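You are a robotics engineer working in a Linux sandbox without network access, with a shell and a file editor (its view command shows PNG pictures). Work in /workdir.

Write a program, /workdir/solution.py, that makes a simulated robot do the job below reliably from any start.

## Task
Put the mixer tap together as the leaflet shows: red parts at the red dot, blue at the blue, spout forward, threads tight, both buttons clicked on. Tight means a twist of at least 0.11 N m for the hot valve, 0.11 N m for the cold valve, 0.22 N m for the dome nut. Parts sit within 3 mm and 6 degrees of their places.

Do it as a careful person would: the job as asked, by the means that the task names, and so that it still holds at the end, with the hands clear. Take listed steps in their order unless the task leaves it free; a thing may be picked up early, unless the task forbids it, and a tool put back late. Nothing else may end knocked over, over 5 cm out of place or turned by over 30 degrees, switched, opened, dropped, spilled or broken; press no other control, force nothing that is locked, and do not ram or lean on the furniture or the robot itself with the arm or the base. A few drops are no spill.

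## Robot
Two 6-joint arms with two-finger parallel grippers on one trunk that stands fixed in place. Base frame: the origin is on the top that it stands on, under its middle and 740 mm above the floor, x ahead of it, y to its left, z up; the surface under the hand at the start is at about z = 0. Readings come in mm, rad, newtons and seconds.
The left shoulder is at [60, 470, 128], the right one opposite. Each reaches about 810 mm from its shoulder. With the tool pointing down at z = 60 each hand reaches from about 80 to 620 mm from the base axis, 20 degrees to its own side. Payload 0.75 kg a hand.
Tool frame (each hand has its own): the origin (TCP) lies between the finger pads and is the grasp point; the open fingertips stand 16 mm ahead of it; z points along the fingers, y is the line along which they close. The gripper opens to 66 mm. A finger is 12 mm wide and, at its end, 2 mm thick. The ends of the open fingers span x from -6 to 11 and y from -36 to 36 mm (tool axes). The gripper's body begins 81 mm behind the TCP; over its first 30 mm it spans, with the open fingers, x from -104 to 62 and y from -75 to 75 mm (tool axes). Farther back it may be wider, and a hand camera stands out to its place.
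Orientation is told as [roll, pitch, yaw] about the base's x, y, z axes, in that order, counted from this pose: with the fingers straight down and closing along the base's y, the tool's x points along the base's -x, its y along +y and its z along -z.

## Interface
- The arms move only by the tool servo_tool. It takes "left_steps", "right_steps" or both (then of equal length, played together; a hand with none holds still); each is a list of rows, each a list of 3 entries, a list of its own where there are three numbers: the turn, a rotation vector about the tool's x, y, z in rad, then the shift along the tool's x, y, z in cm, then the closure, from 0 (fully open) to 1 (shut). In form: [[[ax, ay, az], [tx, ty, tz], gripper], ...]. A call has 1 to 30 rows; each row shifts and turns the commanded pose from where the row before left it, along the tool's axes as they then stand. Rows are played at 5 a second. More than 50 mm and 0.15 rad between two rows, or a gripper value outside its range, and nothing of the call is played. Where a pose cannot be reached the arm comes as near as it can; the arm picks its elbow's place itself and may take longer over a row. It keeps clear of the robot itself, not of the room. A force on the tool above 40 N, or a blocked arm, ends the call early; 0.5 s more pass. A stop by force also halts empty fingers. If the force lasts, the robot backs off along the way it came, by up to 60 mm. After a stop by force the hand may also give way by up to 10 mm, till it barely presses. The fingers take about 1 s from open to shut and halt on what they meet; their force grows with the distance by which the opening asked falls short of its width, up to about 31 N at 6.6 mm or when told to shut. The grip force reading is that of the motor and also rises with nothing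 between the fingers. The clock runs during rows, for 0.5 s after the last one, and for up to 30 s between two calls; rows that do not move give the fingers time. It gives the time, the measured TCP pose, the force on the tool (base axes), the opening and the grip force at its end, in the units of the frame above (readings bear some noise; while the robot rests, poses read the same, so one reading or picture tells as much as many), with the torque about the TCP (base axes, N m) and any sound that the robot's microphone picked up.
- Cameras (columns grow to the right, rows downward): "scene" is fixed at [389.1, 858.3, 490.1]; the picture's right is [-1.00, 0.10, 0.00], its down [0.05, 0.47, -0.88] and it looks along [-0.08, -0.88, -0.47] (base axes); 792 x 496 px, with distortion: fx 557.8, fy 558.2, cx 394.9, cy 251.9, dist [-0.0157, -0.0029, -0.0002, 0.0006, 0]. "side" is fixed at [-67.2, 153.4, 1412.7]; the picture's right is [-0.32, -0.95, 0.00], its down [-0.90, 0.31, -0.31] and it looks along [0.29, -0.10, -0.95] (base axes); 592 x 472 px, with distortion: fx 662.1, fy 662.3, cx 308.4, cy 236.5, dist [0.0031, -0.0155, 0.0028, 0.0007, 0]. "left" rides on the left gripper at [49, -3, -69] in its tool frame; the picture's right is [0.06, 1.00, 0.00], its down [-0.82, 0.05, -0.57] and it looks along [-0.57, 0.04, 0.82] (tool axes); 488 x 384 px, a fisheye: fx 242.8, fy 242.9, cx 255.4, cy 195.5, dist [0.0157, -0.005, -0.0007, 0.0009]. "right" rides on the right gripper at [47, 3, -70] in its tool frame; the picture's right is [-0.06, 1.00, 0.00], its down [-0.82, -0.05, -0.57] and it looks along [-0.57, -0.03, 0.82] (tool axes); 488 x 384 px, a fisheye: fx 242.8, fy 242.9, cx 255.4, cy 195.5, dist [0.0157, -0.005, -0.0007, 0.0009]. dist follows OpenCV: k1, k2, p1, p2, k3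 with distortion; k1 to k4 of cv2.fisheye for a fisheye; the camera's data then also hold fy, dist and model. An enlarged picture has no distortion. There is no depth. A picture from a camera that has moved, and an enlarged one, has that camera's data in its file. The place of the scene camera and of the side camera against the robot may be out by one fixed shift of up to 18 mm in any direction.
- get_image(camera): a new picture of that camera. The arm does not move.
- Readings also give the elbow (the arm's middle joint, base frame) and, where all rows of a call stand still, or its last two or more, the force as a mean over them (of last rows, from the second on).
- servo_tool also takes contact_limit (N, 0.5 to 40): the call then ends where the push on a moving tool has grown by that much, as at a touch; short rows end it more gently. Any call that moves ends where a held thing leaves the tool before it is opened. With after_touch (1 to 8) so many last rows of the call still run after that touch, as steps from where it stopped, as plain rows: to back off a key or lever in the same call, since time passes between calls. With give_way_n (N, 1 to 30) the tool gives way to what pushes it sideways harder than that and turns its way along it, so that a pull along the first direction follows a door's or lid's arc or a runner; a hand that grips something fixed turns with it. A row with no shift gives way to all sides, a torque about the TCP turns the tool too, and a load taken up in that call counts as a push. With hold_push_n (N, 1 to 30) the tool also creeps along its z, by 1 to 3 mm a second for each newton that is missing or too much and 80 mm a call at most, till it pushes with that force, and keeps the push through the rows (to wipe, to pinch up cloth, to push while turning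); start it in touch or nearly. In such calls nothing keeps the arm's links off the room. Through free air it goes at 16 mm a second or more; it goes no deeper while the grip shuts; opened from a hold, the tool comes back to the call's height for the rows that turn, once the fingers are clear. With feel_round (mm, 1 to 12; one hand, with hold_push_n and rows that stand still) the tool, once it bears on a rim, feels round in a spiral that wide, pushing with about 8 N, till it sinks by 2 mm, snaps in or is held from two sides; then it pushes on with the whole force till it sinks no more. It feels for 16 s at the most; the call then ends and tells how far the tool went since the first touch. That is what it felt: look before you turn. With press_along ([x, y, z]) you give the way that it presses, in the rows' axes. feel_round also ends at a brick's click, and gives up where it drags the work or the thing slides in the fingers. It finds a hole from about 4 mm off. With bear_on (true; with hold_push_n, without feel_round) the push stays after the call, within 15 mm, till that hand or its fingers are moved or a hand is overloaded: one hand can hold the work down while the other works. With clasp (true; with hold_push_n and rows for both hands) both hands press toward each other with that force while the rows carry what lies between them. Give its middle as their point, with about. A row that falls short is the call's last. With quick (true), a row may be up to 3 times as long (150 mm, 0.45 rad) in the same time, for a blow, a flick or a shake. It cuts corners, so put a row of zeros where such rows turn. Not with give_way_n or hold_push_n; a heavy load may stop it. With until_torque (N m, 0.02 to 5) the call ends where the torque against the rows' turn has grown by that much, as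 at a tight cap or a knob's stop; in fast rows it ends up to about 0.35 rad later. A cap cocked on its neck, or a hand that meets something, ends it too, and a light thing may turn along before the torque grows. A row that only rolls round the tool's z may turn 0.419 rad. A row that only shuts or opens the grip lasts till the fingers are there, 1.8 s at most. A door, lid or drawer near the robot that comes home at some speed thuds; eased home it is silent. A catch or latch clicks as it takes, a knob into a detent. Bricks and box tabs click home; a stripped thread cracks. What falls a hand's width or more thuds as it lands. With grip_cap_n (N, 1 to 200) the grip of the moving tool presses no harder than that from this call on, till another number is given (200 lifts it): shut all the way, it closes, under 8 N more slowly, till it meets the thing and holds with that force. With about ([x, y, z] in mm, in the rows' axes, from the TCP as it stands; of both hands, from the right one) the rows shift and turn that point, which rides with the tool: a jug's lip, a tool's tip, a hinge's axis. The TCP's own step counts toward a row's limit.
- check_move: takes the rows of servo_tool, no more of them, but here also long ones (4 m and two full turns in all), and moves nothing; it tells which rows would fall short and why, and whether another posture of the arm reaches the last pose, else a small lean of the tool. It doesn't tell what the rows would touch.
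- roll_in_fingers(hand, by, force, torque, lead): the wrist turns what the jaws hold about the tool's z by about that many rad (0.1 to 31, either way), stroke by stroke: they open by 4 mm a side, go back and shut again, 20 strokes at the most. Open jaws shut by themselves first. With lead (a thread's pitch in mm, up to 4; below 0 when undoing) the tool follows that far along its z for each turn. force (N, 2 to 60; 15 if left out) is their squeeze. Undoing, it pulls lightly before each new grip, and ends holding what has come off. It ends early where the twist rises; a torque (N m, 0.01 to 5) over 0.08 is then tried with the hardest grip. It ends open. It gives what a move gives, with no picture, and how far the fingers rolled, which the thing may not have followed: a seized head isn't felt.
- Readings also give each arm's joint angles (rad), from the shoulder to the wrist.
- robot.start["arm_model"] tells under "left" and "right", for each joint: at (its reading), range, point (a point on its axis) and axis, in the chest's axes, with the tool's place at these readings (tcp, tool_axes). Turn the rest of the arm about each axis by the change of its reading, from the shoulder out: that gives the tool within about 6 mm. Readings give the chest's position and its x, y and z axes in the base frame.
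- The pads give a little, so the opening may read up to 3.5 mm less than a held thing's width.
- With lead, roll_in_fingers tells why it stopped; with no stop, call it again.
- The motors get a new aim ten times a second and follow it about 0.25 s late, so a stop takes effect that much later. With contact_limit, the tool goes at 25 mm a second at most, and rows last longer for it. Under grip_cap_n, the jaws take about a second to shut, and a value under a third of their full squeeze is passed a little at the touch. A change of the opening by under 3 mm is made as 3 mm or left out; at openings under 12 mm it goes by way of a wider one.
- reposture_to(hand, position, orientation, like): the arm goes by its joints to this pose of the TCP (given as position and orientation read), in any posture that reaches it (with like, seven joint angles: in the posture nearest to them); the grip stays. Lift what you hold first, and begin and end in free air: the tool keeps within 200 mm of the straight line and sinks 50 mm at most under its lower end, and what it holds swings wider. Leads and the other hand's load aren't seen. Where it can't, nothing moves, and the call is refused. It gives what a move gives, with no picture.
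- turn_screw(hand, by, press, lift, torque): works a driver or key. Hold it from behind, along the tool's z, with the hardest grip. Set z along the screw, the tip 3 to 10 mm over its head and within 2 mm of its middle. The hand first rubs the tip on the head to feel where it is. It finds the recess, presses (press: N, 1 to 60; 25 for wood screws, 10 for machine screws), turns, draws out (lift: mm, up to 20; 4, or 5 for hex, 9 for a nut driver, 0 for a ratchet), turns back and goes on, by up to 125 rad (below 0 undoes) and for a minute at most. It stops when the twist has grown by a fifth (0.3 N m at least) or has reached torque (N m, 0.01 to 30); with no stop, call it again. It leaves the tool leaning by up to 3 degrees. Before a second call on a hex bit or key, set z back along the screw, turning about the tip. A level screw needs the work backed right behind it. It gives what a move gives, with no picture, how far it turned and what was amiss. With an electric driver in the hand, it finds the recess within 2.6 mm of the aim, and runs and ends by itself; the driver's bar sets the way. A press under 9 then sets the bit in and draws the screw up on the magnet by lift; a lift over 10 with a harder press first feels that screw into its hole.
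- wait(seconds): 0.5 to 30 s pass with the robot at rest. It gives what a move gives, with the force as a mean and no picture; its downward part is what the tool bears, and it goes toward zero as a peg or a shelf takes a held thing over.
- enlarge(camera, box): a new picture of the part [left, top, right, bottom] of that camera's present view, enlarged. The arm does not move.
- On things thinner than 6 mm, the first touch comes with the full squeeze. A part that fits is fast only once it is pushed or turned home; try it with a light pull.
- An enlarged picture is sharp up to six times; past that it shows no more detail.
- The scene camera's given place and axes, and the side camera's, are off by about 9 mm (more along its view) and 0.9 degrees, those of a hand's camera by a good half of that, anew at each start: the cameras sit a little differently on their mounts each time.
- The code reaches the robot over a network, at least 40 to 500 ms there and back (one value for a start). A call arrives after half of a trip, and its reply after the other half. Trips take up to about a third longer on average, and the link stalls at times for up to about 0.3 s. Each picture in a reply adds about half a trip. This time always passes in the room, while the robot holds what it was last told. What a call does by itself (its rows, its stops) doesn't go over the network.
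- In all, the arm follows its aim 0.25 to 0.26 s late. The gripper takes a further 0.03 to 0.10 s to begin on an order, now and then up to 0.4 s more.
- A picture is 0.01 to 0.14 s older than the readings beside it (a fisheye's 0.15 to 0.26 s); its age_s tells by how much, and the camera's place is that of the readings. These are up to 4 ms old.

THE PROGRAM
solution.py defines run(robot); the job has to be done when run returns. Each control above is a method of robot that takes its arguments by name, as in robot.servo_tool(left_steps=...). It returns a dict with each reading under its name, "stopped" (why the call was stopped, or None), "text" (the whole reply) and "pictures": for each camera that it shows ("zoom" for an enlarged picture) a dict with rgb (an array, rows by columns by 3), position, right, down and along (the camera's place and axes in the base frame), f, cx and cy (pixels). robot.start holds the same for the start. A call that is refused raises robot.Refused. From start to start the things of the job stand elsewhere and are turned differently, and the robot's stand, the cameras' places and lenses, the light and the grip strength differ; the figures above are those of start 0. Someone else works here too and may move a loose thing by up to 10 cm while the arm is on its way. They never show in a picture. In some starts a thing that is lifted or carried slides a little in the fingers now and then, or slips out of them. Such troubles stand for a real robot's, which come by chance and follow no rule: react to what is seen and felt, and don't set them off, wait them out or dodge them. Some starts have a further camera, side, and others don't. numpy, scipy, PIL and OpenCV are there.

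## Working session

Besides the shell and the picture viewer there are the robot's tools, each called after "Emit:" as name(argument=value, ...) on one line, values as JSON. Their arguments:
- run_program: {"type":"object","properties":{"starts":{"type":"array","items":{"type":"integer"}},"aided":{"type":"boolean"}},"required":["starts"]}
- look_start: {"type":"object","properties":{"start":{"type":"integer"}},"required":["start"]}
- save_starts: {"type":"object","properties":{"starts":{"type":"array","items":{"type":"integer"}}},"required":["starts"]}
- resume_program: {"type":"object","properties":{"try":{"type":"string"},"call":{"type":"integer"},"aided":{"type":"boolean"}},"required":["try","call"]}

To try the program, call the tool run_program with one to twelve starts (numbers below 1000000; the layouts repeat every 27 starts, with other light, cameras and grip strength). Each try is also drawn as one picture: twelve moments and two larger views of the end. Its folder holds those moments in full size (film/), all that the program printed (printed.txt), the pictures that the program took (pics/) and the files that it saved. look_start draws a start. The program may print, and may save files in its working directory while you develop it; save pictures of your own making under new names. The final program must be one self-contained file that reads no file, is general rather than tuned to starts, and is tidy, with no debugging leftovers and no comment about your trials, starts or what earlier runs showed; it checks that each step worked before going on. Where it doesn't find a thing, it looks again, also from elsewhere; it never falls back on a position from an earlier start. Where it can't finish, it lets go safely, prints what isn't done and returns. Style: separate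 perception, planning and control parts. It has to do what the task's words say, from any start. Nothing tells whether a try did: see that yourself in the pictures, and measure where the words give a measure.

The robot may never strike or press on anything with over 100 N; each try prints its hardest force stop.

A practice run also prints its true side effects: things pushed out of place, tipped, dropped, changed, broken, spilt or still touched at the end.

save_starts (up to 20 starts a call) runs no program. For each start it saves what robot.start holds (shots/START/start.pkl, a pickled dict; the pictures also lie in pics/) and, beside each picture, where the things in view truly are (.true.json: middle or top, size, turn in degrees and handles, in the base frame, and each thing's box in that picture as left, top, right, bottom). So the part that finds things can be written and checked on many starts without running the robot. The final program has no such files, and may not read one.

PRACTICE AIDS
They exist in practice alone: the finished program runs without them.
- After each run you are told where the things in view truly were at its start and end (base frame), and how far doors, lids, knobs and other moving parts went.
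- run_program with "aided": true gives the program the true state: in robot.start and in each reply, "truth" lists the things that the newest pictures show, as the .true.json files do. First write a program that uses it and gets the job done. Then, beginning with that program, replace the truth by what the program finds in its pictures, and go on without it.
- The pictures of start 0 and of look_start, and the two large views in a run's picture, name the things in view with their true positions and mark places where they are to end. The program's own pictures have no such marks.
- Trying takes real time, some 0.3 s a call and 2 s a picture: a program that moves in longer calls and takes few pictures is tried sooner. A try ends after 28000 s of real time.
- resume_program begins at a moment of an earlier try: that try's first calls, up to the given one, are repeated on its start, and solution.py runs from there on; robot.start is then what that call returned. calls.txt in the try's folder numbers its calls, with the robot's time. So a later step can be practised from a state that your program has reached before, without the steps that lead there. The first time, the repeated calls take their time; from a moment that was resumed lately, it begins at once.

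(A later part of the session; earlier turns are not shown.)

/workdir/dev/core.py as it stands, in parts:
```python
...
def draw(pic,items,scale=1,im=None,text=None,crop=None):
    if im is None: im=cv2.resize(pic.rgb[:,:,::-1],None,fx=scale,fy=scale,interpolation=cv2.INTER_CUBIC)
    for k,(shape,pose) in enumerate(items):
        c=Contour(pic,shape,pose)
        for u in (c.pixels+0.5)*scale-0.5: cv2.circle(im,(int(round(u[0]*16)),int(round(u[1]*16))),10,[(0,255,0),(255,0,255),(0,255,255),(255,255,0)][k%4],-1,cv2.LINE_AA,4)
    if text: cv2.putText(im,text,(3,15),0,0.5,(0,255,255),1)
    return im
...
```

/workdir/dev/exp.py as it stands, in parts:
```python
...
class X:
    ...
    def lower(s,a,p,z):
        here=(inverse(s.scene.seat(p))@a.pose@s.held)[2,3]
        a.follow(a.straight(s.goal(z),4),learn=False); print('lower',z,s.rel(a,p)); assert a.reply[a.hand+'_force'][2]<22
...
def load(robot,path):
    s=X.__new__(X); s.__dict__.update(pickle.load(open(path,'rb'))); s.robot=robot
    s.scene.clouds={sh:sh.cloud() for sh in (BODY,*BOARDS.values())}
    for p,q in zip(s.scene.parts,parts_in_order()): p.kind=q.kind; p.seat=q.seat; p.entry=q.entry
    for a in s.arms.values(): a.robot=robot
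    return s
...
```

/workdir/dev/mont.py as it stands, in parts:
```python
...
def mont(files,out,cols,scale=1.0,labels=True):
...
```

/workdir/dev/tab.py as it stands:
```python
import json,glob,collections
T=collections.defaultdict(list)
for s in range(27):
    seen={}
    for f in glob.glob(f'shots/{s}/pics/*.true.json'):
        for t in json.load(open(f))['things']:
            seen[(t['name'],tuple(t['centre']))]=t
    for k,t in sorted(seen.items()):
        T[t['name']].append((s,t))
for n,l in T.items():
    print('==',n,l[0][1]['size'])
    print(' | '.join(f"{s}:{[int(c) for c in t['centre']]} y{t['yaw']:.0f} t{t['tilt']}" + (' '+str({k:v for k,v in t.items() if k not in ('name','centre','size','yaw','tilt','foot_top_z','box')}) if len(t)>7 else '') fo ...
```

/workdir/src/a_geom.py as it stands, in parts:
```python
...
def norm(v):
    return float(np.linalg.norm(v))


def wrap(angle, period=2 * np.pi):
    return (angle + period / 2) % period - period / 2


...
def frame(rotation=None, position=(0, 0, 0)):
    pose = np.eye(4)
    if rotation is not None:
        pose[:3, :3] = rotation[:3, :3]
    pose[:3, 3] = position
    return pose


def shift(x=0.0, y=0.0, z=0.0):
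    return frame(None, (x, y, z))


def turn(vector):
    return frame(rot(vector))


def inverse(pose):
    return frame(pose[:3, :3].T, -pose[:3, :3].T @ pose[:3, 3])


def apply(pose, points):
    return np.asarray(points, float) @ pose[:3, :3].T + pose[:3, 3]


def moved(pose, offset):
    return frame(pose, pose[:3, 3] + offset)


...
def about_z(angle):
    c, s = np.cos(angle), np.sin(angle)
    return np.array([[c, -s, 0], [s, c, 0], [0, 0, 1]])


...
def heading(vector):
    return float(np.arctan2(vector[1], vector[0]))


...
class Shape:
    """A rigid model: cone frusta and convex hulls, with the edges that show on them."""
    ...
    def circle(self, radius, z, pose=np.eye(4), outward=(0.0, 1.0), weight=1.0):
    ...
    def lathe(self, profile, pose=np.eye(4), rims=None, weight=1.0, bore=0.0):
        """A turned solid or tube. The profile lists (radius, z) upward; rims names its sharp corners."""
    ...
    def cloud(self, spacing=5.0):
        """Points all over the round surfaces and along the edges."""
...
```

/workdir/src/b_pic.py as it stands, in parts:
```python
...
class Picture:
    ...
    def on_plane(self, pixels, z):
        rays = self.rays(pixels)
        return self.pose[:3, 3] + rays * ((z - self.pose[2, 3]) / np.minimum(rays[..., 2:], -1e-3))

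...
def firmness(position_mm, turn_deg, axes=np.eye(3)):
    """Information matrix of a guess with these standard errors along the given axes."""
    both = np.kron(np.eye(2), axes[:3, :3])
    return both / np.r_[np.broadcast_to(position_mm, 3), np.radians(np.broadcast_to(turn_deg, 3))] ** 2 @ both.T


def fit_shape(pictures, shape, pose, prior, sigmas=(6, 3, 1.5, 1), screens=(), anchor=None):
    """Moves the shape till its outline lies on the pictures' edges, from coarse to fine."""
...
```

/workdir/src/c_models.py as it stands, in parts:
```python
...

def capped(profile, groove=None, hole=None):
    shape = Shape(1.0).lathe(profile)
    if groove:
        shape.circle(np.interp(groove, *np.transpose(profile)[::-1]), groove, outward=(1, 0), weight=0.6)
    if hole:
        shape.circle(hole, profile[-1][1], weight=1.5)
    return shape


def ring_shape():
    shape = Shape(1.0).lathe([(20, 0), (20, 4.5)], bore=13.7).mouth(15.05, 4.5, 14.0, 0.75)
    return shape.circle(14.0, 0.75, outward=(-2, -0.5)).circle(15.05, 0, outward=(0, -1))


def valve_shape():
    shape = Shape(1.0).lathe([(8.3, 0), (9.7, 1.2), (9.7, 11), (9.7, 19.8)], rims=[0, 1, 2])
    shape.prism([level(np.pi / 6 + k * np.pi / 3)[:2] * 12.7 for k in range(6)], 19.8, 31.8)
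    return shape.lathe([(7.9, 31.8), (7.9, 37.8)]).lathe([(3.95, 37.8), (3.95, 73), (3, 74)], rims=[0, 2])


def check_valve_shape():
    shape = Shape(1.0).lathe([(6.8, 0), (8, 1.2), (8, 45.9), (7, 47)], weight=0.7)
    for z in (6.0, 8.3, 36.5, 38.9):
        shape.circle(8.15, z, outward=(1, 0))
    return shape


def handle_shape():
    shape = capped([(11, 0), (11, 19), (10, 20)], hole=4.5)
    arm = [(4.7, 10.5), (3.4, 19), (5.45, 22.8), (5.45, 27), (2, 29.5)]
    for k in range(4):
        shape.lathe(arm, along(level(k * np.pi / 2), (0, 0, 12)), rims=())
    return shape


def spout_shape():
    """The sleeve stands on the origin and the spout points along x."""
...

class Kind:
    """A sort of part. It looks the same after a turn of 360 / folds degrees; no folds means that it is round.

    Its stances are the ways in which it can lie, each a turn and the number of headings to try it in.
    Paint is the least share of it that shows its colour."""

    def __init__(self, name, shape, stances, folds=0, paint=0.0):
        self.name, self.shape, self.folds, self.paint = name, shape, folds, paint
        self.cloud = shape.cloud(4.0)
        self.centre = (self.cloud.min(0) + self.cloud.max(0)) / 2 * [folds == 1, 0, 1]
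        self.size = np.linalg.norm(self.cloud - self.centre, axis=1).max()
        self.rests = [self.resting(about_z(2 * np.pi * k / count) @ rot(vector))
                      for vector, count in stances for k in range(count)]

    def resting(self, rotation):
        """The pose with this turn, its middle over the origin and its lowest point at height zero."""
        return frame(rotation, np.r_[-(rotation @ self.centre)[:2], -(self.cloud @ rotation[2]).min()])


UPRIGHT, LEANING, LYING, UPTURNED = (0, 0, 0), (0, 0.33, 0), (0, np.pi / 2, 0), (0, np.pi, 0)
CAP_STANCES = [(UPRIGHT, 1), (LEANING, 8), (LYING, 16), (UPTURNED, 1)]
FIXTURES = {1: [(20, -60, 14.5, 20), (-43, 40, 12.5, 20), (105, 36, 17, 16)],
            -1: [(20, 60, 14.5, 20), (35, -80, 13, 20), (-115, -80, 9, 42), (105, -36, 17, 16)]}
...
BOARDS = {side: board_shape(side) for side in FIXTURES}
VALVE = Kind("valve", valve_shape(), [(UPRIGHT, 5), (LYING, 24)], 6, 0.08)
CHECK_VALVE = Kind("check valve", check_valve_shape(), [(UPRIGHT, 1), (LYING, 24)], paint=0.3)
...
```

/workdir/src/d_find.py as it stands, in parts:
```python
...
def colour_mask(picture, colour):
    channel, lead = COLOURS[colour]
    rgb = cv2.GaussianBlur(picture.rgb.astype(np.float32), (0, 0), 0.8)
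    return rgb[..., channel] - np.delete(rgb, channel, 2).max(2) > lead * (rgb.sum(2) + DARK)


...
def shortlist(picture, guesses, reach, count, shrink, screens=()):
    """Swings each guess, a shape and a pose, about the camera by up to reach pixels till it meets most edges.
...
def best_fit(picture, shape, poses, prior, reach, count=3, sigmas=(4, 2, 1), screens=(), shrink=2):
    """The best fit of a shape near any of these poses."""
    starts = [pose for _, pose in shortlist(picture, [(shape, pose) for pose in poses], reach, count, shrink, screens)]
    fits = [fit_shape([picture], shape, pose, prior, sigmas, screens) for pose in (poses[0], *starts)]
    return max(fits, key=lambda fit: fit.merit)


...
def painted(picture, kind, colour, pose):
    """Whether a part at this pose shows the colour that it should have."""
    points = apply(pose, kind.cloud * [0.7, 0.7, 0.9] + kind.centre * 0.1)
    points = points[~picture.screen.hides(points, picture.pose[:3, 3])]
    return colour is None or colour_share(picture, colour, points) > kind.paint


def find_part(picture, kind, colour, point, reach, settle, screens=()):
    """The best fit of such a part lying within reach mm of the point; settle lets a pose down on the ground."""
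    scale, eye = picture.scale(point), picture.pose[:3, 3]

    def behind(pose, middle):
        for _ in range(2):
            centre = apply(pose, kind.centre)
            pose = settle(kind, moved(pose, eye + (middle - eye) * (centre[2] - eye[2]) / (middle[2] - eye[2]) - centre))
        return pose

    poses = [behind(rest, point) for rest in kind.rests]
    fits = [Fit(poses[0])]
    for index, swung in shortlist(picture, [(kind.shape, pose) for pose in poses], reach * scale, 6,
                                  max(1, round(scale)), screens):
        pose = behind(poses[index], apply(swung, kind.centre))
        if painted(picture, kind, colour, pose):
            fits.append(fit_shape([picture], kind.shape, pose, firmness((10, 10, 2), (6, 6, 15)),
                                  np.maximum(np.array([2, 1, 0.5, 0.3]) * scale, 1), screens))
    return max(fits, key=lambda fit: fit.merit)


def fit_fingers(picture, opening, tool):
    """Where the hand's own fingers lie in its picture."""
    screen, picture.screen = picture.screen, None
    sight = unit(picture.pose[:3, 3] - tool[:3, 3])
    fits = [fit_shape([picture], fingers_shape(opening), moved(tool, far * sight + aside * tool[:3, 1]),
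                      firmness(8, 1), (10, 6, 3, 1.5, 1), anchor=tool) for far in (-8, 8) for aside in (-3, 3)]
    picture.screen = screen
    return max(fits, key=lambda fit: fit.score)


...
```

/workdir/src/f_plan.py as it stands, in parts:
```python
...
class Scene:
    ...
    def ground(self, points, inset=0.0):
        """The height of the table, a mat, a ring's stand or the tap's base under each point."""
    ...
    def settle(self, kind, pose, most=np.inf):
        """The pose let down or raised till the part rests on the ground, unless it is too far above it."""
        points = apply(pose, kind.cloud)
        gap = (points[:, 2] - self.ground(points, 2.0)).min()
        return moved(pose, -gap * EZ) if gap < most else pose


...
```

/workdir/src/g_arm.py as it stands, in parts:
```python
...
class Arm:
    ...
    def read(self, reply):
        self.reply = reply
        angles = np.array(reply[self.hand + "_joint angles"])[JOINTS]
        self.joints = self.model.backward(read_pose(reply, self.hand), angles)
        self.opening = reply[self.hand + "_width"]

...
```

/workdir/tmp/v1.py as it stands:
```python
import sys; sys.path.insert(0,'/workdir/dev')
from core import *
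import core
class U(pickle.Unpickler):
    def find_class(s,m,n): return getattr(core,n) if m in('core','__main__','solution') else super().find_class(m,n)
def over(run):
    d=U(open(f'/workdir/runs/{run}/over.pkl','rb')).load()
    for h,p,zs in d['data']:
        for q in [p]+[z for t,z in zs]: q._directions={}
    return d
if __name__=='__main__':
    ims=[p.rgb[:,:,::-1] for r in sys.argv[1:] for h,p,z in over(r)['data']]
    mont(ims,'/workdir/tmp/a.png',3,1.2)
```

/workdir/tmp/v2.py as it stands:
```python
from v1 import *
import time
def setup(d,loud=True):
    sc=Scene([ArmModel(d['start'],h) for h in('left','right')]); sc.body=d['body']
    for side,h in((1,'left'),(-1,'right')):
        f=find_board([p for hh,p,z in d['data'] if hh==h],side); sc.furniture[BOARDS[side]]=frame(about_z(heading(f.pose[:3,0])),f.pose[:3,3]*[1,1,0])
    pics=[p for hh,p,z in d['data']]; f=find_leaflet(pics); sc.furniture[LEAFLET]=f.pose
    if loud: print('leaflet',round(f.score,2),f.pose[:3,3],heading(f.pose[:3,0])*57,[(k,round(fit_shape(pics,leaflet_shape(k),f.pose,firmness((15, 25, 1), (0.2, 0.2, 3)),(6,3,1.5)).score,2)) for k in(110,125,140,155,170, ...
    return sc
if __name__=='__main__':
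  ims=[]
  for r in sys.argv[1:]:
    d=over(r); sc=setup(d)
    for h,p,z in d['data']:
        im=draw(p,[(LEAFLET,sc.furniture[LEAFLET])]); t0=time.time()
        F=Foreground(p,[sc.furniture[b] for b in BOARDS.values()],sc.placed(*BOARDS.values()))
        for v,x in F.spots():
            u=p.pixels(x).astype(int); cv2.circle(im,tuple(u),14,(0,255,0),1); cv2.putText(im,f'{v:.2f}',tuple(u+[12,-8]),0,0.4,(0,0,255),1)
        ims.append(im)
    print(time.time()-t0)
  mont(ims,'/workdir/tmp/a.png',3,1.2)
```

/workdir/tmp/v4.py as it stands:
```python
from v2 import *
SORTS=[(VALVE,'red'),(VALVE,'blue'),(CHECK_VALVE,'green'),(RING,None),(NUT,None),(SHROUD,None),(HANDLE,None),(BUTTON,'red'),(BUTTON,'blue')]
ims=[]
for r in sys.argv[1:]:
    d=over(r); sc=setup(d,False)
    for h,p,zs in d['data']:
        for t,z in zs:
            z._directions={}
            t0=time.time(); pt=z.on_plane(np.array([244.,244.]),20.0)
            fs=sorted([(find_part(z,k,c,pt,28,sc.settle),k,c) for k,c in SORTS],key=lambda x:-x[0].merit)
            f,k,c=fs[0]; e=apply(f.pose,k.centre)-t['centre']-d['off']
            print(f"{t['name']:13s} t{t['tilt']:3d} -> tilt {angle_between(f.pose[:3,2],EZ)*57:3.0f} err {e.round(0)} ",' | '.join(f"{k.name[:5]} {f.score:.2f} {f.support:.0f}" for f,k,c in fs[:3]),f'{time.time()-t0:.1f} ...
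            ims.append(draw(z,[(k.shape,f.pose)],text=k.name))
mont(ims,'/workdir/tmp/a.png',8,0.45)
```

View /workdir/tmp/a.png

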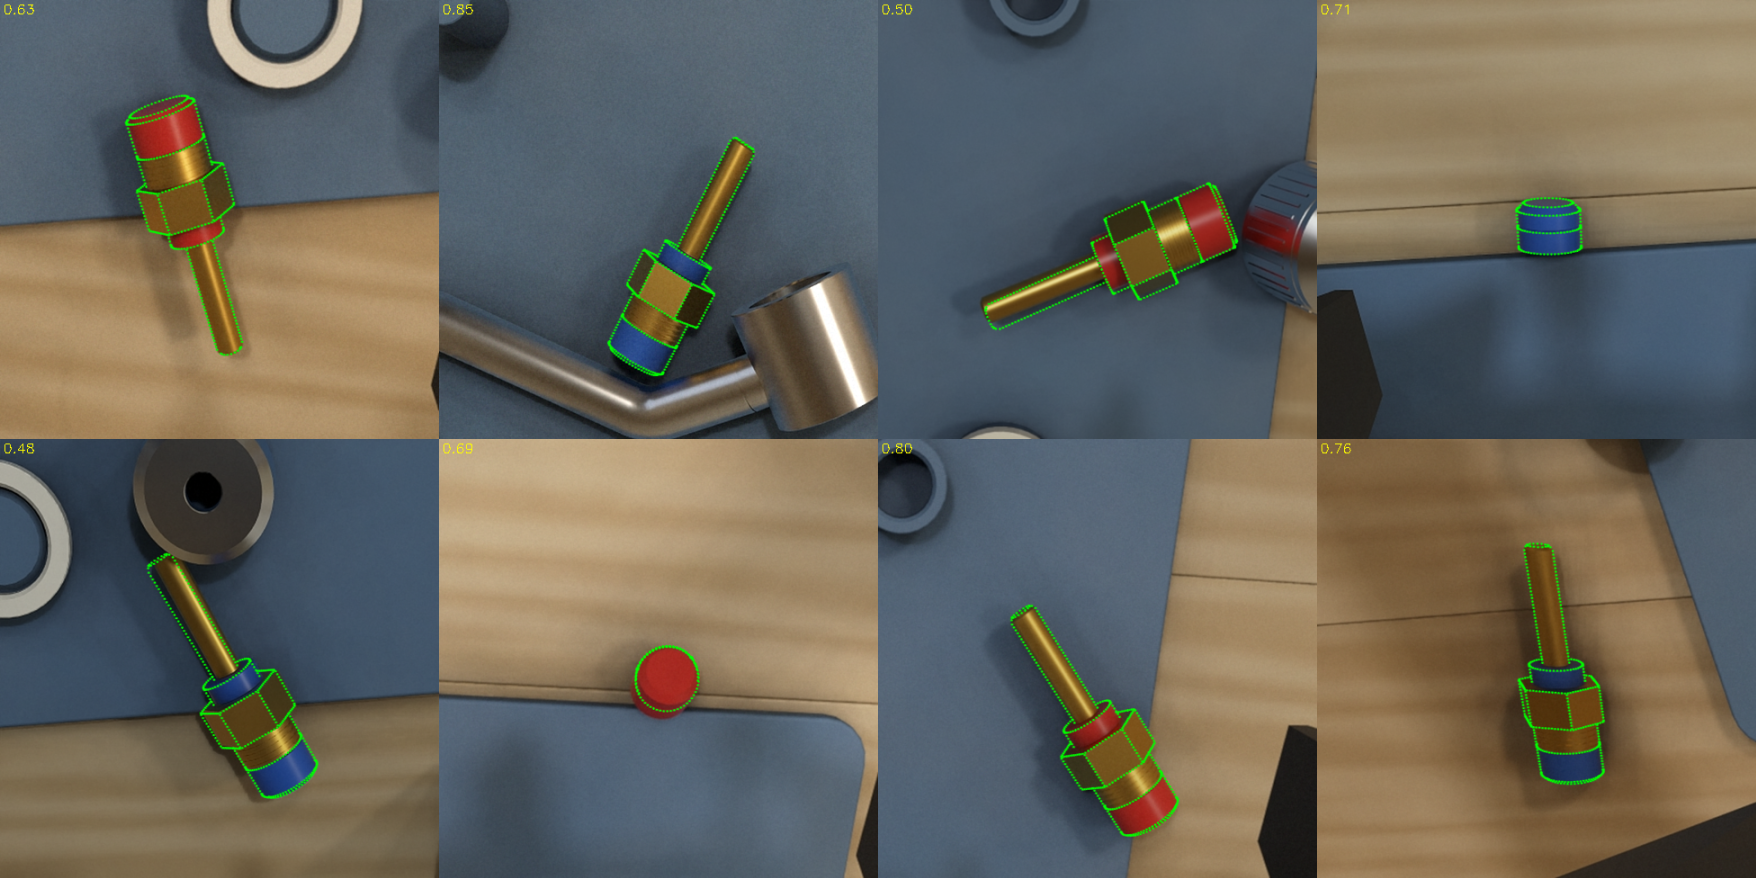

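```bash
cd /workdir && python - <<'EOF'
import pickle,glob,collections
C=collections.Counter()
for f in sorted(glob.glob('runs/*/log.pkl'))[-9:]:
    try: d=pickle.load(open(f,'rb'))
    except Exception as e: print(f,e); continue
    for e in d['log']:
        r=e['r']
        for k in r:
            if not k.startswith(('left','right','chest')): C[k]+=1
        if r.get('stopped'): C['STOP '+r['stopped'][:140]]+=1
        if 'sound' in r: C['SOUND '+str(r['sound'])]+=1
        for l in r['text'].split('\n'):
            if 'sound' in l.lower() or 'heard' in l.lower(): C['TEXT '+l]+=1
for k,v in C.items(): print(v,k)
EOF
cat runs/024_start0/printed.txt | tail -5; python dev/tab.py | awk '/== (drying|leaflet|dome|valve shroud|cross|hot valve|cold valve)/{p=1;print;next} /==/{p=0} p' | cut -c1-700
```

```text
runs/014_start6/log.pkl No module named 'core'
807 stopped
807 text
587 time_s
807 truth
807 pictures
104 taken
1 4.51 times; it has an f, cx and cy of its own
2 1.97 times; it has an f, cx and cy of its own
1 1.40 times; it has an f, cx and cy of its own
3 2.40 times; it has an f, cx and cy of its own
2 2.04 times; it has an f, cx and cy of its own
1 1.39 times; it has an f, cx and cy of its own
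1 2.00 times; it has an f, cx and cy of its own
2 2.23 times; it has an f, cx and cy of its own
1 1.65 times; it has an f, cx and cy of its own
3 fingers rolled
3 strokes
1 STOP the twist at the wrist rose to the torque asked for
2 2.43 times; it has an f, cx and cy of its own
1 2.70 times; it has an f, cx and cy of its own
3 1.51 times; it has an f, cx and cy of its own
1 1.31 times; it has an f, cx and cy of its own
1 1.49 times; it has an f, cx and cy of its own
1 1.59 times; it has an f, cx and cy of its own
1 1.48 times; it has an f, cx and cy of its own
1 1.38 times; it has an f, cx and cy of its own
1 1.47 times; it has an f, cx and cy of its own
2 1.37 times; it has an f, cx and cy of its own
2 1.53 times; it has an f, cx and cy of its own
1 4.54 times; it has an f, cx and cy of its own
1 1.36 times; it has an f, cx and cy of its own
1 2.31 times; it has an f, cx and cy of its own
1 2.03 times; it has an f, cx and cy of its own
2 1.35 times; it has an f, cx and cy of its own
1 2.30 times; it has an f, cx and cy of its own
1 1.52 times; it has an f, cx and cy of its own
1 1.30 times; it has an f, cx and cy of its own
2 stopped in row 8 (left hand)
1 STOP stopped in row 8 (left hand): the torque grew by the amount asked; the commanded pose is now the measured one
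1 2.51 times; it has an f, cx and cy of its own
1 6.03 times; it has an f, cx and cy of its own
1 3.61 times; it has an f, cx and cy of its own
2 3.00 times; it has an f, cx and cy of its own
1 2.06 times; it has an f, cx and cy of its own
2 2.56 times; it has an f, cx and cy of its own
1 6.81 times; it has an f, cx and cy of its own
2 3.82 times; it has an f, cx and cy of its own
1 3.10 times; it has an f, cx and cy of its own
2 1.93 times; it has an f, cx and cy of its own
1 1.62 times; it has an f, cx and cy of its own
1 3.11 times; it has an f, cx and cy of its own
1 1.58 times; it has an f, cx and cy of its own
3 2.39 times; it has an f, cx and cy of its own
1 0.47 times; it has an f, cx and cy of its own
1 1.68 times; it has an f, cx and cy of its own
1 2.01 times; it has an f, cx and cy of its own
153 stops so far
1 stopped in row 3 (right hand)
1 STOP stopped in row 3 (right hand): the force on the tool passed its limit at 40 N (the readings are from after the stop); the commanded pose is 
2 1.79 times; it has an f, cx and cy of its own
1 6.85 times; it has an f, cx and cy of its own
1 4.07 times; it has an f, cx and cy of its own
2 3.34 times; it has an f, cx and cy of its own
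2 1.99 times; it has an f, cx and cy of its own
2 stopped in row 7 (right hand)
2 STOP stopped in row 7 (right hand): the force on the tool passed its limit at 40 N (the readings are from after the stop); the commanded pose is 
1 2.07 times; it has an f, cx and cy of its own
1 5.72 times; it has an f, cx and cy of its own
1 3.16 times; it has an f, cx and cy of its own
2 2.44 times; it has an f, cx and cy of its own
1 1.89 times; it has an f, cx and cy of its own
2 heard
2 TEXT heard: thud
2 2.29 times; it has an f, cx and cy of its own
2 stopped in row 3 (left hand)
1 STOP stopped in row 3 (left hand): the held thing left the tool; the commanded pose is now the measured one
1 1.72 times; it has an f, cx and cy of its own
1 6.12 times; it has an f, cx and cy of its own
1 3.49 times; it has an f, cx and cy of its own
1 2.78 times; it has an f, cx and cy of its own
2 2.10 times; it has an f, cx and cy of its own
1 2.77 times; it has an f, cx and cy of its own
1 2.12 times; it has an f, cx and cy of its own
1 5.28 times; it has an f, cx and cy of its own
1 2.89 times; it has an f, cx and cy of its own
1 2.26 times; it has an f, cx and cy of its own
1 1.94 times; it has an f, cx and cy of its own
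1 1.70 times; it has an f, cx and cy of its own
1 STOP stopped in row 3 (left hand): the force on the tool passed its limit at 42 N (the readings are from after the stop); the commanded pose is n
1 2.42 times; it has an f, cx and cy of its own
1 7.50 times; it has an f, cx and cy of its own
1 5.48 times; it has an f, cx and cy of its own
1 4.90 times; it has an f, cx and cy of its own
1 1.80 times; it has an f, cx and cy of its own
1 4.97 times; it has an f, cx and cy of its own
1 6.69 times; it has an f, cx and cy of its own
1 3.12 times; it has an f, cx and cy of its own
1 1.95 times; it has an f, cx and cy of its own
1 1.66 times; it has an f, cx and cy of its own
1 3.13 times; it has an f, cx and cy of its own
1 1.60 times; it has an f, cx and cy of its own
1 0.68 times; it has an f, cx and cy of its own
2 1.78 times; it has an f, cx and cy of its own
1 1.91 times; it has an f, cx and cy of its own
1 6.75 times; it has an f, cx and cy of its own
1 4.08 times; it has an f, cx and cy of its own
1 3.37 times; it has an f, cx and cy of its own
1 1.75 times; it has an f, cx and cy of its own
1 3.40 times; it has an f, cx and cy of its own
1 2.32 times; it has an f, cx and cy of its own
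1 5.69 times; it has an f, cx and cy of its own
1 3.15 times; it has an f, cx and cy of its own
1 STOP stopped in row 8 (left hand): the held thing left the tool; the commanded pose is now the measured one
1 2.41 times; it has an f, cx and cy of its own
[0.46 0.2  0.45 0.18 0.52 0.15 0.44 0.14 0.48 0.12 0.56 0.19 0.24 0.17 0.53 0.2  0.36 0.22 0.52 0.19] 1 58.26075100898743
[-0.03 -1.45  0.  ] 12 97.71519684791565
== cold valve [22.0, 25.0, 74.0]
0:[331,-369,19] y-36 t90 | 1:[330,-273,19] y130 t90 | 2:[285,-234,19] y145 t90 | 3:[339,-257,19] y114 t90 | 4:[422,-351,19] y-109 t90 | 5:[532,-337,19] y-23 t90 | 6:[387,-270,19] y-76 t90 | 7:[431,-210,19] y32 t90 | 8:[467,-213,19] y152 t90 | 9:[431,-357,19] y-68 t90 | 10:[412,-381,19] y109 t90 | 11:[511,-488,11] y-108 t90 | 12:[460,-299,19] y9 t90 | 13:[449,-309,19] y-95 t90 | 14:[406,-203,19] y-19 t90 | 15:[515,-469,11] y-10 t90 | 16:[298,-194,19] y-86 t90 | 17:[320,-405,19] y-43 t90 | 18:[339,-280,19] y110 t90 | 19:[481,-180,19] y77 t90 | 20:[425,-201,19] y-146 t90 | 21:[348,-260,19] y123 t90 | 22:[563,-327,11] y32 t89 | 23:[395,-395,19] y159 t90 | 24:[365,-356,19] y-41 t90 | 25:[516,-435
== cross handle [59.0, 59.0, 20.0]
0:[109,223,10] y141 t0 | 0:[129,-228,10] y26 t0 | 1:[90,-290,10] y-124 t0 | 1:[264,168,18] y57 t0 | 2:[193,-171,18] y-19 t0 | 2:[226,278,18] y28 t0 | 3:[235,238,18] y61 t0 | 3:[237,-280,18] y-122 t0 | 4:[232,389,18] y83 t0 | 4:[267,-290,18] y-105 t0 | 5:[140,-237,10] y51 t0 | 5:[252,213,18] y-131 t0 | 6:[174,-172,10] y161 t0 | 6:[270,322,18] y-35 t0 | 7:[78,-178,10] y157 t0 | 7:[247,496,18] y70 t0 | 8:[169,-332,10] y113 t0 | 8:[245,373,18] y39 t0 | 9:[206,-378,11] y-83 t3 | 9:[289,192,18] y91 t0 | 10:[133,167,10] y46 t0 | 10:[245,-211,10] y-95 t0 | 11:[83,-268,10] y-74 t0 | 11:[234,267,18] y94 t0 | 12:[202,280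,11] y-180 t3 | 12:[263,-254,18] y-19 t0 | 13:[88,264,10] y38 t0 | 13:[204,-320,11]
== dome nut [40.0, 40.0, 34.0]
0:[382,370,25] y47 t0 | 1:[476,227,25] y-62 t0 | 2:[434,446,25] y72 t0 | 3:[543,228,21] y-35 t14 | 4:[552,256,21] y-129 t14 | 5:[397,404,23] y65 t23 | 6:[429,278,25] y172 t0 | 7:[392,537,17] y175 t0 | 8:[469,522,22] y144 t16 | 9:[384,186,25] y124 t0 | 10:[510,198,25] y-89 t0 | 11:[330,396,25] y62 t0 | 12:[328,416,22] y138 t18 | 13:[501,156,23] y-178 t20 | 14:[389,434,25] y-166 t0 | 15:[401,177,25] y-88 t0 | 16:[500,335,23] y32 t19 | 17:[316,398,25] y26 t0 | 18:[544,323,23] y97 t23 | 19:[495,493,22] y18 t17 | 20:[374,230,25] y-47 t0 | 21:[303,482,22] y52 t15 | 22:[328,407,25] y97 t0 | 23:[399,403,25] y-163 t0 | 24:[348,412,25] y178 t0 | 25:[420,299,25] y-76 t0 | 26:[339,249,25] y-173 t0
== drying board [240.0, 320.0, 20.0]
0:[374,298,10] y-81 t0 | 0:[375,-345,21] y-90 t0 | 1:[375,285,10] y-90 t0 | 1:[388,-345,21] y-88 t0 | 2:[319,-263,21] y-85 t0 | 2:[338,348,10] y-90 t0 | 3:[368,290,10] y-92 t0 | 3:[390,-336,21] y-89 t0 | 4:[375,285,10] y-90 t0 | 4:[383,-366,21] y-86 t0 | 5:[376,277,10] y-89 t0 | 5:[386,-361,21] y-90 t0 | 6:[382,390,10] y-91 t0 | 6:[395,-288,21] y-91 t0 | 7:[353,376,10] y-90 t0 | 7:[384,-256,21] y-91 t0 | 8:[359,394,10] y-93 t0 | 8:[375,-245,21] y-90 t0 | 9:[377,298,10] y-91 t0 | 9:[378,-327,21] y-90 t0 | 10:[379,-394,21] y-86 t0 | 10:[382,275,10] y-89 t0 | 11:[331,301,10] y-83 t0 | 11:[384,-357,21] y-86 t0 | 12:[375,285,10] y-90 t0 | 12:[379,-338,21] y-91 t0 | 13:[375,-345,21] y-90 t0 | 13:[
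== hot valve [22.0, 25.0, 74.0]
0:[533,334,19] y-159 t90 | 1:[412,379,19] y38 t90 | 2:[330,301,19] y103 t90 | 3:[387,182,19] y138 t90 | 4:[392,334,19] y-169 t90 | 5:[408,340,19] y115 t90 | 6:[548,387,12] y-38 t88 | 7:[394,426,19] y-136 t90 | 8:[316,511,19] y-110 t90 | 9:[504,417,19] y12 t90 | 10:[331,371,19] y-125 t90 | 11:[435,155,11] y-25 t90 | 12:[533,190,19] y133 t90 | 13:[322,189,19] y-5 t90 | 14:[505,443,19] y177 t90 | 15:[395,384,19] y38 t90 | 16:[370,399,19] y120 t90 | 17:[514,384,19] y78 t90 | 18:[474,338,19] y124 t90 | 19:[515,265,19] y-105 t90 | 20:[302,198,11] y-118 t88 | 21:[581,428,11] y91 t90 | 22:[331,255,19] y142 t90 | 23:[364,159,11] y-9 t90 | 24:[404,328,19] y-109 t90 | 25:[372,372,19] y128 t90 | 26:[521
== valve shroud [38.0, 38.0, 27.0]
0:[483,418,22] y69 t0 | 0:[534,-214,18] y171 t15 | 1:[396,-330,22] y148 t0 | 1:[494,420,18] y31 t15 | 2:[331,452,22] y38 t0 | 2:[344,-243,22] y-175 t0 | 3:[364,-386,22] y-106 t0 | 3:[416,388,22] y66 t0 | 4:[323,373,22] y-136 t0 | 4:[551,-305,19] y61 t17 | 5:[481,-338,22] y20 t0 | 5:[524,256,22] y-90 t0 | 6:[447,500,22] y-89 t0 | 6:[478,-267,22] y-165 t0 | 7:[394,-266,22] y94 t0 | 7:[426,326,22] y47 t0 | 8:[549,329,14] y99 t0 | 8:[551,-264,18] y148 t15 | 9:[372,-215,22] y-34 t0 | 9:[413,339,22] y89 t0 | 10:[464,395,22] y124 t0 | 10:[532,-478,22] y-159 t0 | 11:[429,238,22] y-159 t0 | 11:[444,-220,18] y-69 t17 | 12:[482,-450,22] y-91 t0 | 12:[531,248,22] y-9 t0 | 13:[429,401,22] y-151 t0 | 13:[
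== leaflet [420.0, 193.0, 265.0]
17:[657,-36,133] y-90 t0
```

```bash
cd /workdir && python - <<'EOF'
p='src/c_models.py'; s=open(p).read()
a=s.index('def capped('); b=s.index('def ring_shape')
s=s[:a]+'''def capped(profile, hollow, groove=None, hole=None):
    """A turned part with a hollow of this radius in its foot."""
    shape = Shape(1.0).lathe(profile).circle(hollow, 0, outward=(0, -1), weight=1.5)
    if groove:
        shape.circle(np.interp(groove, *np.transpose(profile)[::-1]), groove, outward=(1, 0), weight=0.6)
    if hole:
        shape.circle(hole, profile[-1][1], weight=1.5)
    return shape


'''+s[b:]
s=s.replace("capped([(11, 0), (11, 19), (10, 20)], hole=4.5)","capped([(11, 0), (11, 19), (10, 20)], 4.5, hole=4.5)")
a=s.index('class Kind:'); b=s.index('    def resting(')
s=s[:a]+'''class Kind:
    """A sort of part. It looks the same after a turn of 360 / folds degrees; no folds means that it is round.

    stances: the ways in which it can lie, each a turn and the number of headings to try it in.
    sure: the share of its outline that has to show. paint: the share of it that has to show its colour.
    marks: the points of it that catch the eye."""

    def __init__(self, name, shape, stances, sure, folds=0, paint=0.0, marks=None):
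        self.name, self.shape, self.sure, self.folds, self.paint = name, shape, sure, folds, paint
        self.cloud = shape.cloud(4.0)
        self.centre = (self.cloud.min(0) + self.cloud.max(0)) / 2 * [folds == 1, 0, 1]
        self.size = np.linalg.norm(self.cloud - self.centre, axis=1).max()
        self.marks = np.array(marks or [self.centre], float)
        self.rests = [self.resting(about_z(2 * np.pi * k / count) @ rot(vector))
                      for vector, count in stances for k in range(count)]

    def like(self, pose, other):
        """Of the poses that put the part in the same place as this one, the one that is turned most like the other."""
        spin = heading((inverse(pose) @ other)[:3, 0])
        return pose @ turn(EZ * (spin - wrap(spin, 2 * np.pi / self.folds) if self.folds else spin))

'''+s[b:]
a=s.index('VALVE = Kind(')
s=s[:a]+'''VALVE = Kind("valve", valve_shape(), [(UPRIGHT, 5), (LYING, 24)], 0.5, 6, 0.08, [(0, 0, 18), (0, 0, 55)])
CHECK_VALVE = Kind("check valve", check_valve_shape(), [(UPRIGHT, 1), (LYING, 24)], 0.5, paint=0.3)
RING = Kind("ring", ring_shape(), [(UPRIGHT, 1), (LEANING, 8)], 0.6)
SPOUT = Kind("spout", spout_shape(), [(UPRIGHT, 32), ((0, 0.26, 0), 32), ((1.5, 0, 0), 32), ((-1.5, 0, 0), 32)], 0.45, 1,
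             marks=[(0, 0, 19), (75, 0, 35), (140, 0, 65)])
NUT = Kind("nut", capped([(20.05, 0), (20.05, 29), (15, 34)], 14.5, 26.3), CAP_STANCES, 0.58)
SHROUD = Kind("shroud", capped([(19, 0), (18.05, 24), (15, 27)], 15, 19.4, 4.6), CAP_STANCES, 0.58)
HANDLE = Kind("handle", handle_shape(), [(UPRIGHT, 7), (UPTURNED, 7)], 0.45, 4)
BUTTON = Kind("button", capped([(9, 0), (9, 10.9), (7, 12.9)], 4.5, 6.0), CAP_STANCES + [((0, 0.65, 0), 8)], 0.55,
              paint=0.45)
'''
open(p,'w').write(s)

p='src/d_find.py'; s=open(p).read()
a=s.index('def find_part('); b=s.index('def fit_fingers(')
s=s[:a]+'''def fit_part(picture, kind, starts, prior, screens=()):
    """The best fit from these starts, tried again from close by in case it has caught on a highlight or a shadow."""
    centre, axes = apply(starts[0], kind.centre), picture.pose[:3, :3]
    sigmas = np.maximum(np.array([2, 1, 0.5, 0.3]) * picture.scale(centre), 1)
    fit, anchor = max(((fit_shape([picture], kind.shape, pose, prior, sigmas, screens), pose) for pose in starts),
                      key=lambda pair: pair[0].merit)
    for step in np.vstack([np.eye(6), -np.eye(6)]) * [1.5, 1.5, 3, 0.15, 0.15, 0.05]:
        centre = apply(fit.pose, kind.centre)
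        pose = frame(rot(axes @ step[3:]), centre + axes @ step[:3]) @ shift(*-centre) @ fit.pose
        fit = max(fit, fit_shape([picture], kind.shape, pose, prior, sigmas[1:], screens, anchor), key=lambda f: f.merit)
    return fit


def find_part(picture, kind, colour, point, reach, settle, screens=()):
    """The best fit of such a part lying within reach mm of the point; settle lets a pose down on the ground."""
    scale, eye = picture.scale(point), picture.pose[:3, 3]

    def behind(pose, mark, aim):
        for _ in range(2):
            here = apply(pose, mark)
            pose = settle(kind, moved(pose, eye + (aim - eye) * (here[2] - eye[2]) / (aim[2] - eye[2]) - here))
        return pose

    if colour and colour_mask(picture, colour).sum() < 40 * scale ** 2:
        return Fit(np.eye(4))
    poses = [behind(rest, mark, point) for rest in kind.rests for mark in kind.marks]
    found = shortlist(picture, [(kind.shape, pose) for pose in poses], reach * scale, 8, max(2, round(scale)), screens)
    starts = [behind(poses[index], kind.centre, apply(swung, kind.centre)) for index, swung in found]
    starts = [pose for pose in starts if painted(picture, kind, colour, pose)]
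    return fit_part(picture, kind, starts, firmness((10, 10, 2), (6, 6, 15)), screens) if starts else Fit(np.eye(4))


def refind_part(picture, kind, poses, prior, reach, screens=()):
    """The best fit of a part within reach mm of any of these poses."""
    scale = picture.scale(apply(poses[0], kind.centre))
    found = shortlist(picture, [(kind.shape, pose) for pose in poses], reach * scale, 5, max(2, round(scale * 0.7)), screens)
    starts = [moved(poses[index], apply(swung, kind.centre) - apply(poses[index], kind.centre)) for index, swung in found]
    return fit_part(picture, kind, [poses[0], *starts], prior, screens)


def fit_tap(whole, close, tap, body, screens=()):
    """The body's pose from a whole picture and an enlarged one, taken from the same place."""
    prior = firmness(3, 0.7)
    fit = fit_shape([whole], tap, body, prior, (4, 2, 1), screens)
    if fit.score < 0.5:
        fit = max(fit, best_fit(whole, tap, [body], firmness((15, 15, 3), (0.7, 0.7, 6)), 30, screens=screens),
                  key=lambda fit: fit.merit)
        body = fit.pose
    return fit_shape([whole, close], tap, fit.pose, prior, (3, 1.5, 1), screens, body)


'''+s[b:]
open(p,'w').write(s)
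EOF
cd tmp && python v4.py 024_start0 024_start5 024_start15 | cut -c1-130
```

```text
cross handle  t  0 -> tilt   0 err [2. 4. 1.]  handl 0.56 191 | shrou 0.23 77 | ring 0.16 59 1.0s
check valve   t  0 -> tilt  85 err [-15. -26. -13.]  shrou 0.55 176 | nut 0.50 172 | check 0.74 99 1.2s
hot button    t  0 -> tilt   1 err [ 3.  3. -1.]  butto 0.83 118 | nut 0.51 180 | handl 0.17 60 1.9s
dome nut      t  0 -> tilt   0 err [ 3.  1. -0.]  nut 0.80 261 | shrou 0.38 136 | ring 0.28 102 1.1s
valve shroud  t  0 -> tilt   1 err [ 3.  1. -0.]  shrou 0.72 253 | nut 0.40 140 | ring 0.25 108 1.1s
glide ring    t  0 -> tilt   4 err [ 3.  0. -1.]  ring 0.88 385 | nut 0.40 133 | shrou 0.29 102 1.6s
hot valve     t 90 -> tilt  89 err [ 2. -0.  1.]  valve 0.77 245 | nut 0.46 155 | shrou 0.54 130 1.7s
cross handle  t  0 -> tilt   0 err [-0.  2.  2.]  handl 0.62 216 | nut 0.27 83 | shrou 0.24 67 0.9s
cold button   t  0 -> tilt   0 err [-1.  1. -1.]  butto 0.80 116 | shrou 0.59 134 | nut 0.49 105 1.8s
cold valve    t 90 -> tilt  90 err [-1.  1.  2.]  valve 0.85 278 | nut 0.48 159 | shrou 0.52 126 1.8s
valve shroud  t 15 -> tilt  15 err [ 0. -0. -0.]  shrou 0.71 246 | nut 0.37 116 | ring 0.23 93 1.1s
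glide ring    t  0 -> tilt   1 err [-1.  1.  4.]  ring 0.83 343 | nut 0.44 150 | shrou 0.38 134 1.0s
cross handle  t  0 -> tilt   0 err [ 2.  1. -0.]  handl 0.70 242 | nut 0.54 180 | shrou 0.38 121 1.3s
hot button    t  0 -> tilt   1 err [ 3.  1. -1.]  butto 0.83 121 | shrou 0.55 168 | nut 0.49 161 1.9s
check valve   t  0 -> tilt   1 err [ 2. -1. -1.]  check 0.82 165 | shrou 0.33 104 | nut 0.32 104 1.4s
hot valve     t 90 -> tilt  90 err [ 2. -0.  2.]  valve 0.83 257 | shrou 0.59 141 | nut 0.35 117 1.9s
dome nut      t 23 -> tilt  22 err [ 3.  1. -1.]  nut 0.71 233 | shrou 0.61 187 | butto 0.46 66 1.7s
valve shroud  t  0 -> tilt   0 err [2. 0. 5.]  shrou 0.79 282 | nut 0.43 154 | ring 0.29 128 0.9s
glide ring    t  0 -> tilt   8 err [ 3. -1.  4.]  ring 0.89 388 | shrou 0.51 156 | nut 0.44 150 0.9s
cross handle  t  0 -> tilt   0 err [2. 1. 2.]  handl 0.66 227 | shrou 0.33 77 | nut 0.22 74 1.1s
cold button   t 90 -> tilt  78 err [ 21. -34.  23.]  nut 0.58 167 | shrou 0.53 163 | butto 0.71 75 1.9s
valve shroud  t  0 -> tilt   6 err [ 4.  1. -0.]  shrou 0.87 313 | ring 0.30 125 | nut 0.36 106 1.5s
glide ring    t  0 -> tilt   1 err [1. 2. 4.]  ring 0.86 353 | nut 0.48 159 | shrou 0.43 154 1.1s
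cold valve    t 90 -> tilt  90 err [3. 2. 2.]  valve 0.76 252 | shrou 0.52 165 | nut 0.48 164 2.0s
cross handle  t  0 -> tilt   0 err [2. 3. 0.]  handl 0.64 220 | nut 0.22 74 | shrou 0.21 62 1.1s
hot button    t 35 -> tilt  34 err [2. 2. 0.]  butto 0.77 114 | nut 0.41 97 | shrou 0.31 98 2.1s
valve shroud  t  0 -> tilt   0 err [ 1.  2. -1.]  shrou 0.75 266 | nut 0.39 133 | ring 0.27 115 1.2s
check valve   t  0 -> tilt   0 err [-450. -148.   13.]  valve 0.00 0 | valve 0.00 0 | check 0.00 0 0.1s
hot valve     t 90 -> tilt  90 err [2. 2. 0.]  valve 0.80 261 | shrou 0.43 103 | nut 0.39 91 1.6s
dome nut      t  0 -> tilt   0 err [ 1.  2. -0.]  nut 0.73 143 | ring 0.57 102 | shrou 0.45 73 0.7s
glide ring    t  0 -> tilt   3 err [ 2.  1. -1.]  ring 0.85 375 | shrou 0.51 154 | nut 0.45 152 1.2s
cold button   t  0 -> tilt   6 err [-1.  1.  2.]  butto 0.93 132 | handl 0.16 56 | valve 0.21 41 2.0s
valve shroud  t  0 -> tilt   0 err [-2. -0. -1.]  shrou 0.73 184 | nut 0.48 122 | ring 0.41 117 1.0s
cross handle  t  0 -> tilt   1 err [-2. -0.  0.]  handl 0.69 235 | shrou 0.27 91 | nut 0.23 81 1.1s
glide ring    t  0 -> tilt   4 err [-1. -0. -1.]  ring 0.83 368 | nut 0.42 138 | shrou 0.35 124 1.2s
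cold valve    t 90 -> tilt  89 err [-2. -0. -0.]  valve 0.77 250 | nut 0.23 81 | shrou 0.20 69 2.0s
```

```bash
cd /workdir/tmp && cat > v5.py <<'EOF'
from v2 import *
ims=[]
for r in ['024_start0','024_start5']:
    d=over(r); sc=setup(d,False)
    for h,p,zs in d['data']:
        for t,z in zs:
            if t['name'] in('glide ring','dome nut','valve shroud'): continue
            pt=z.on_plane(np.array([244.,244.]),20.0)
            f,k=max([(find_part(z,k,None,pt,28,sc.settle),k) for k in(NUT,SHROUD)],key=lambda x:x[0].score)
            if f.score>0.5: ims.append(draw(z,[(k.shape,f.pose)],text=f'{k.name} {f.score:.2f}'))
mont(ims,'/workdir/tmp/a.png',5,0.7)
EOF
python v5.py
```

```text
(no output)
```

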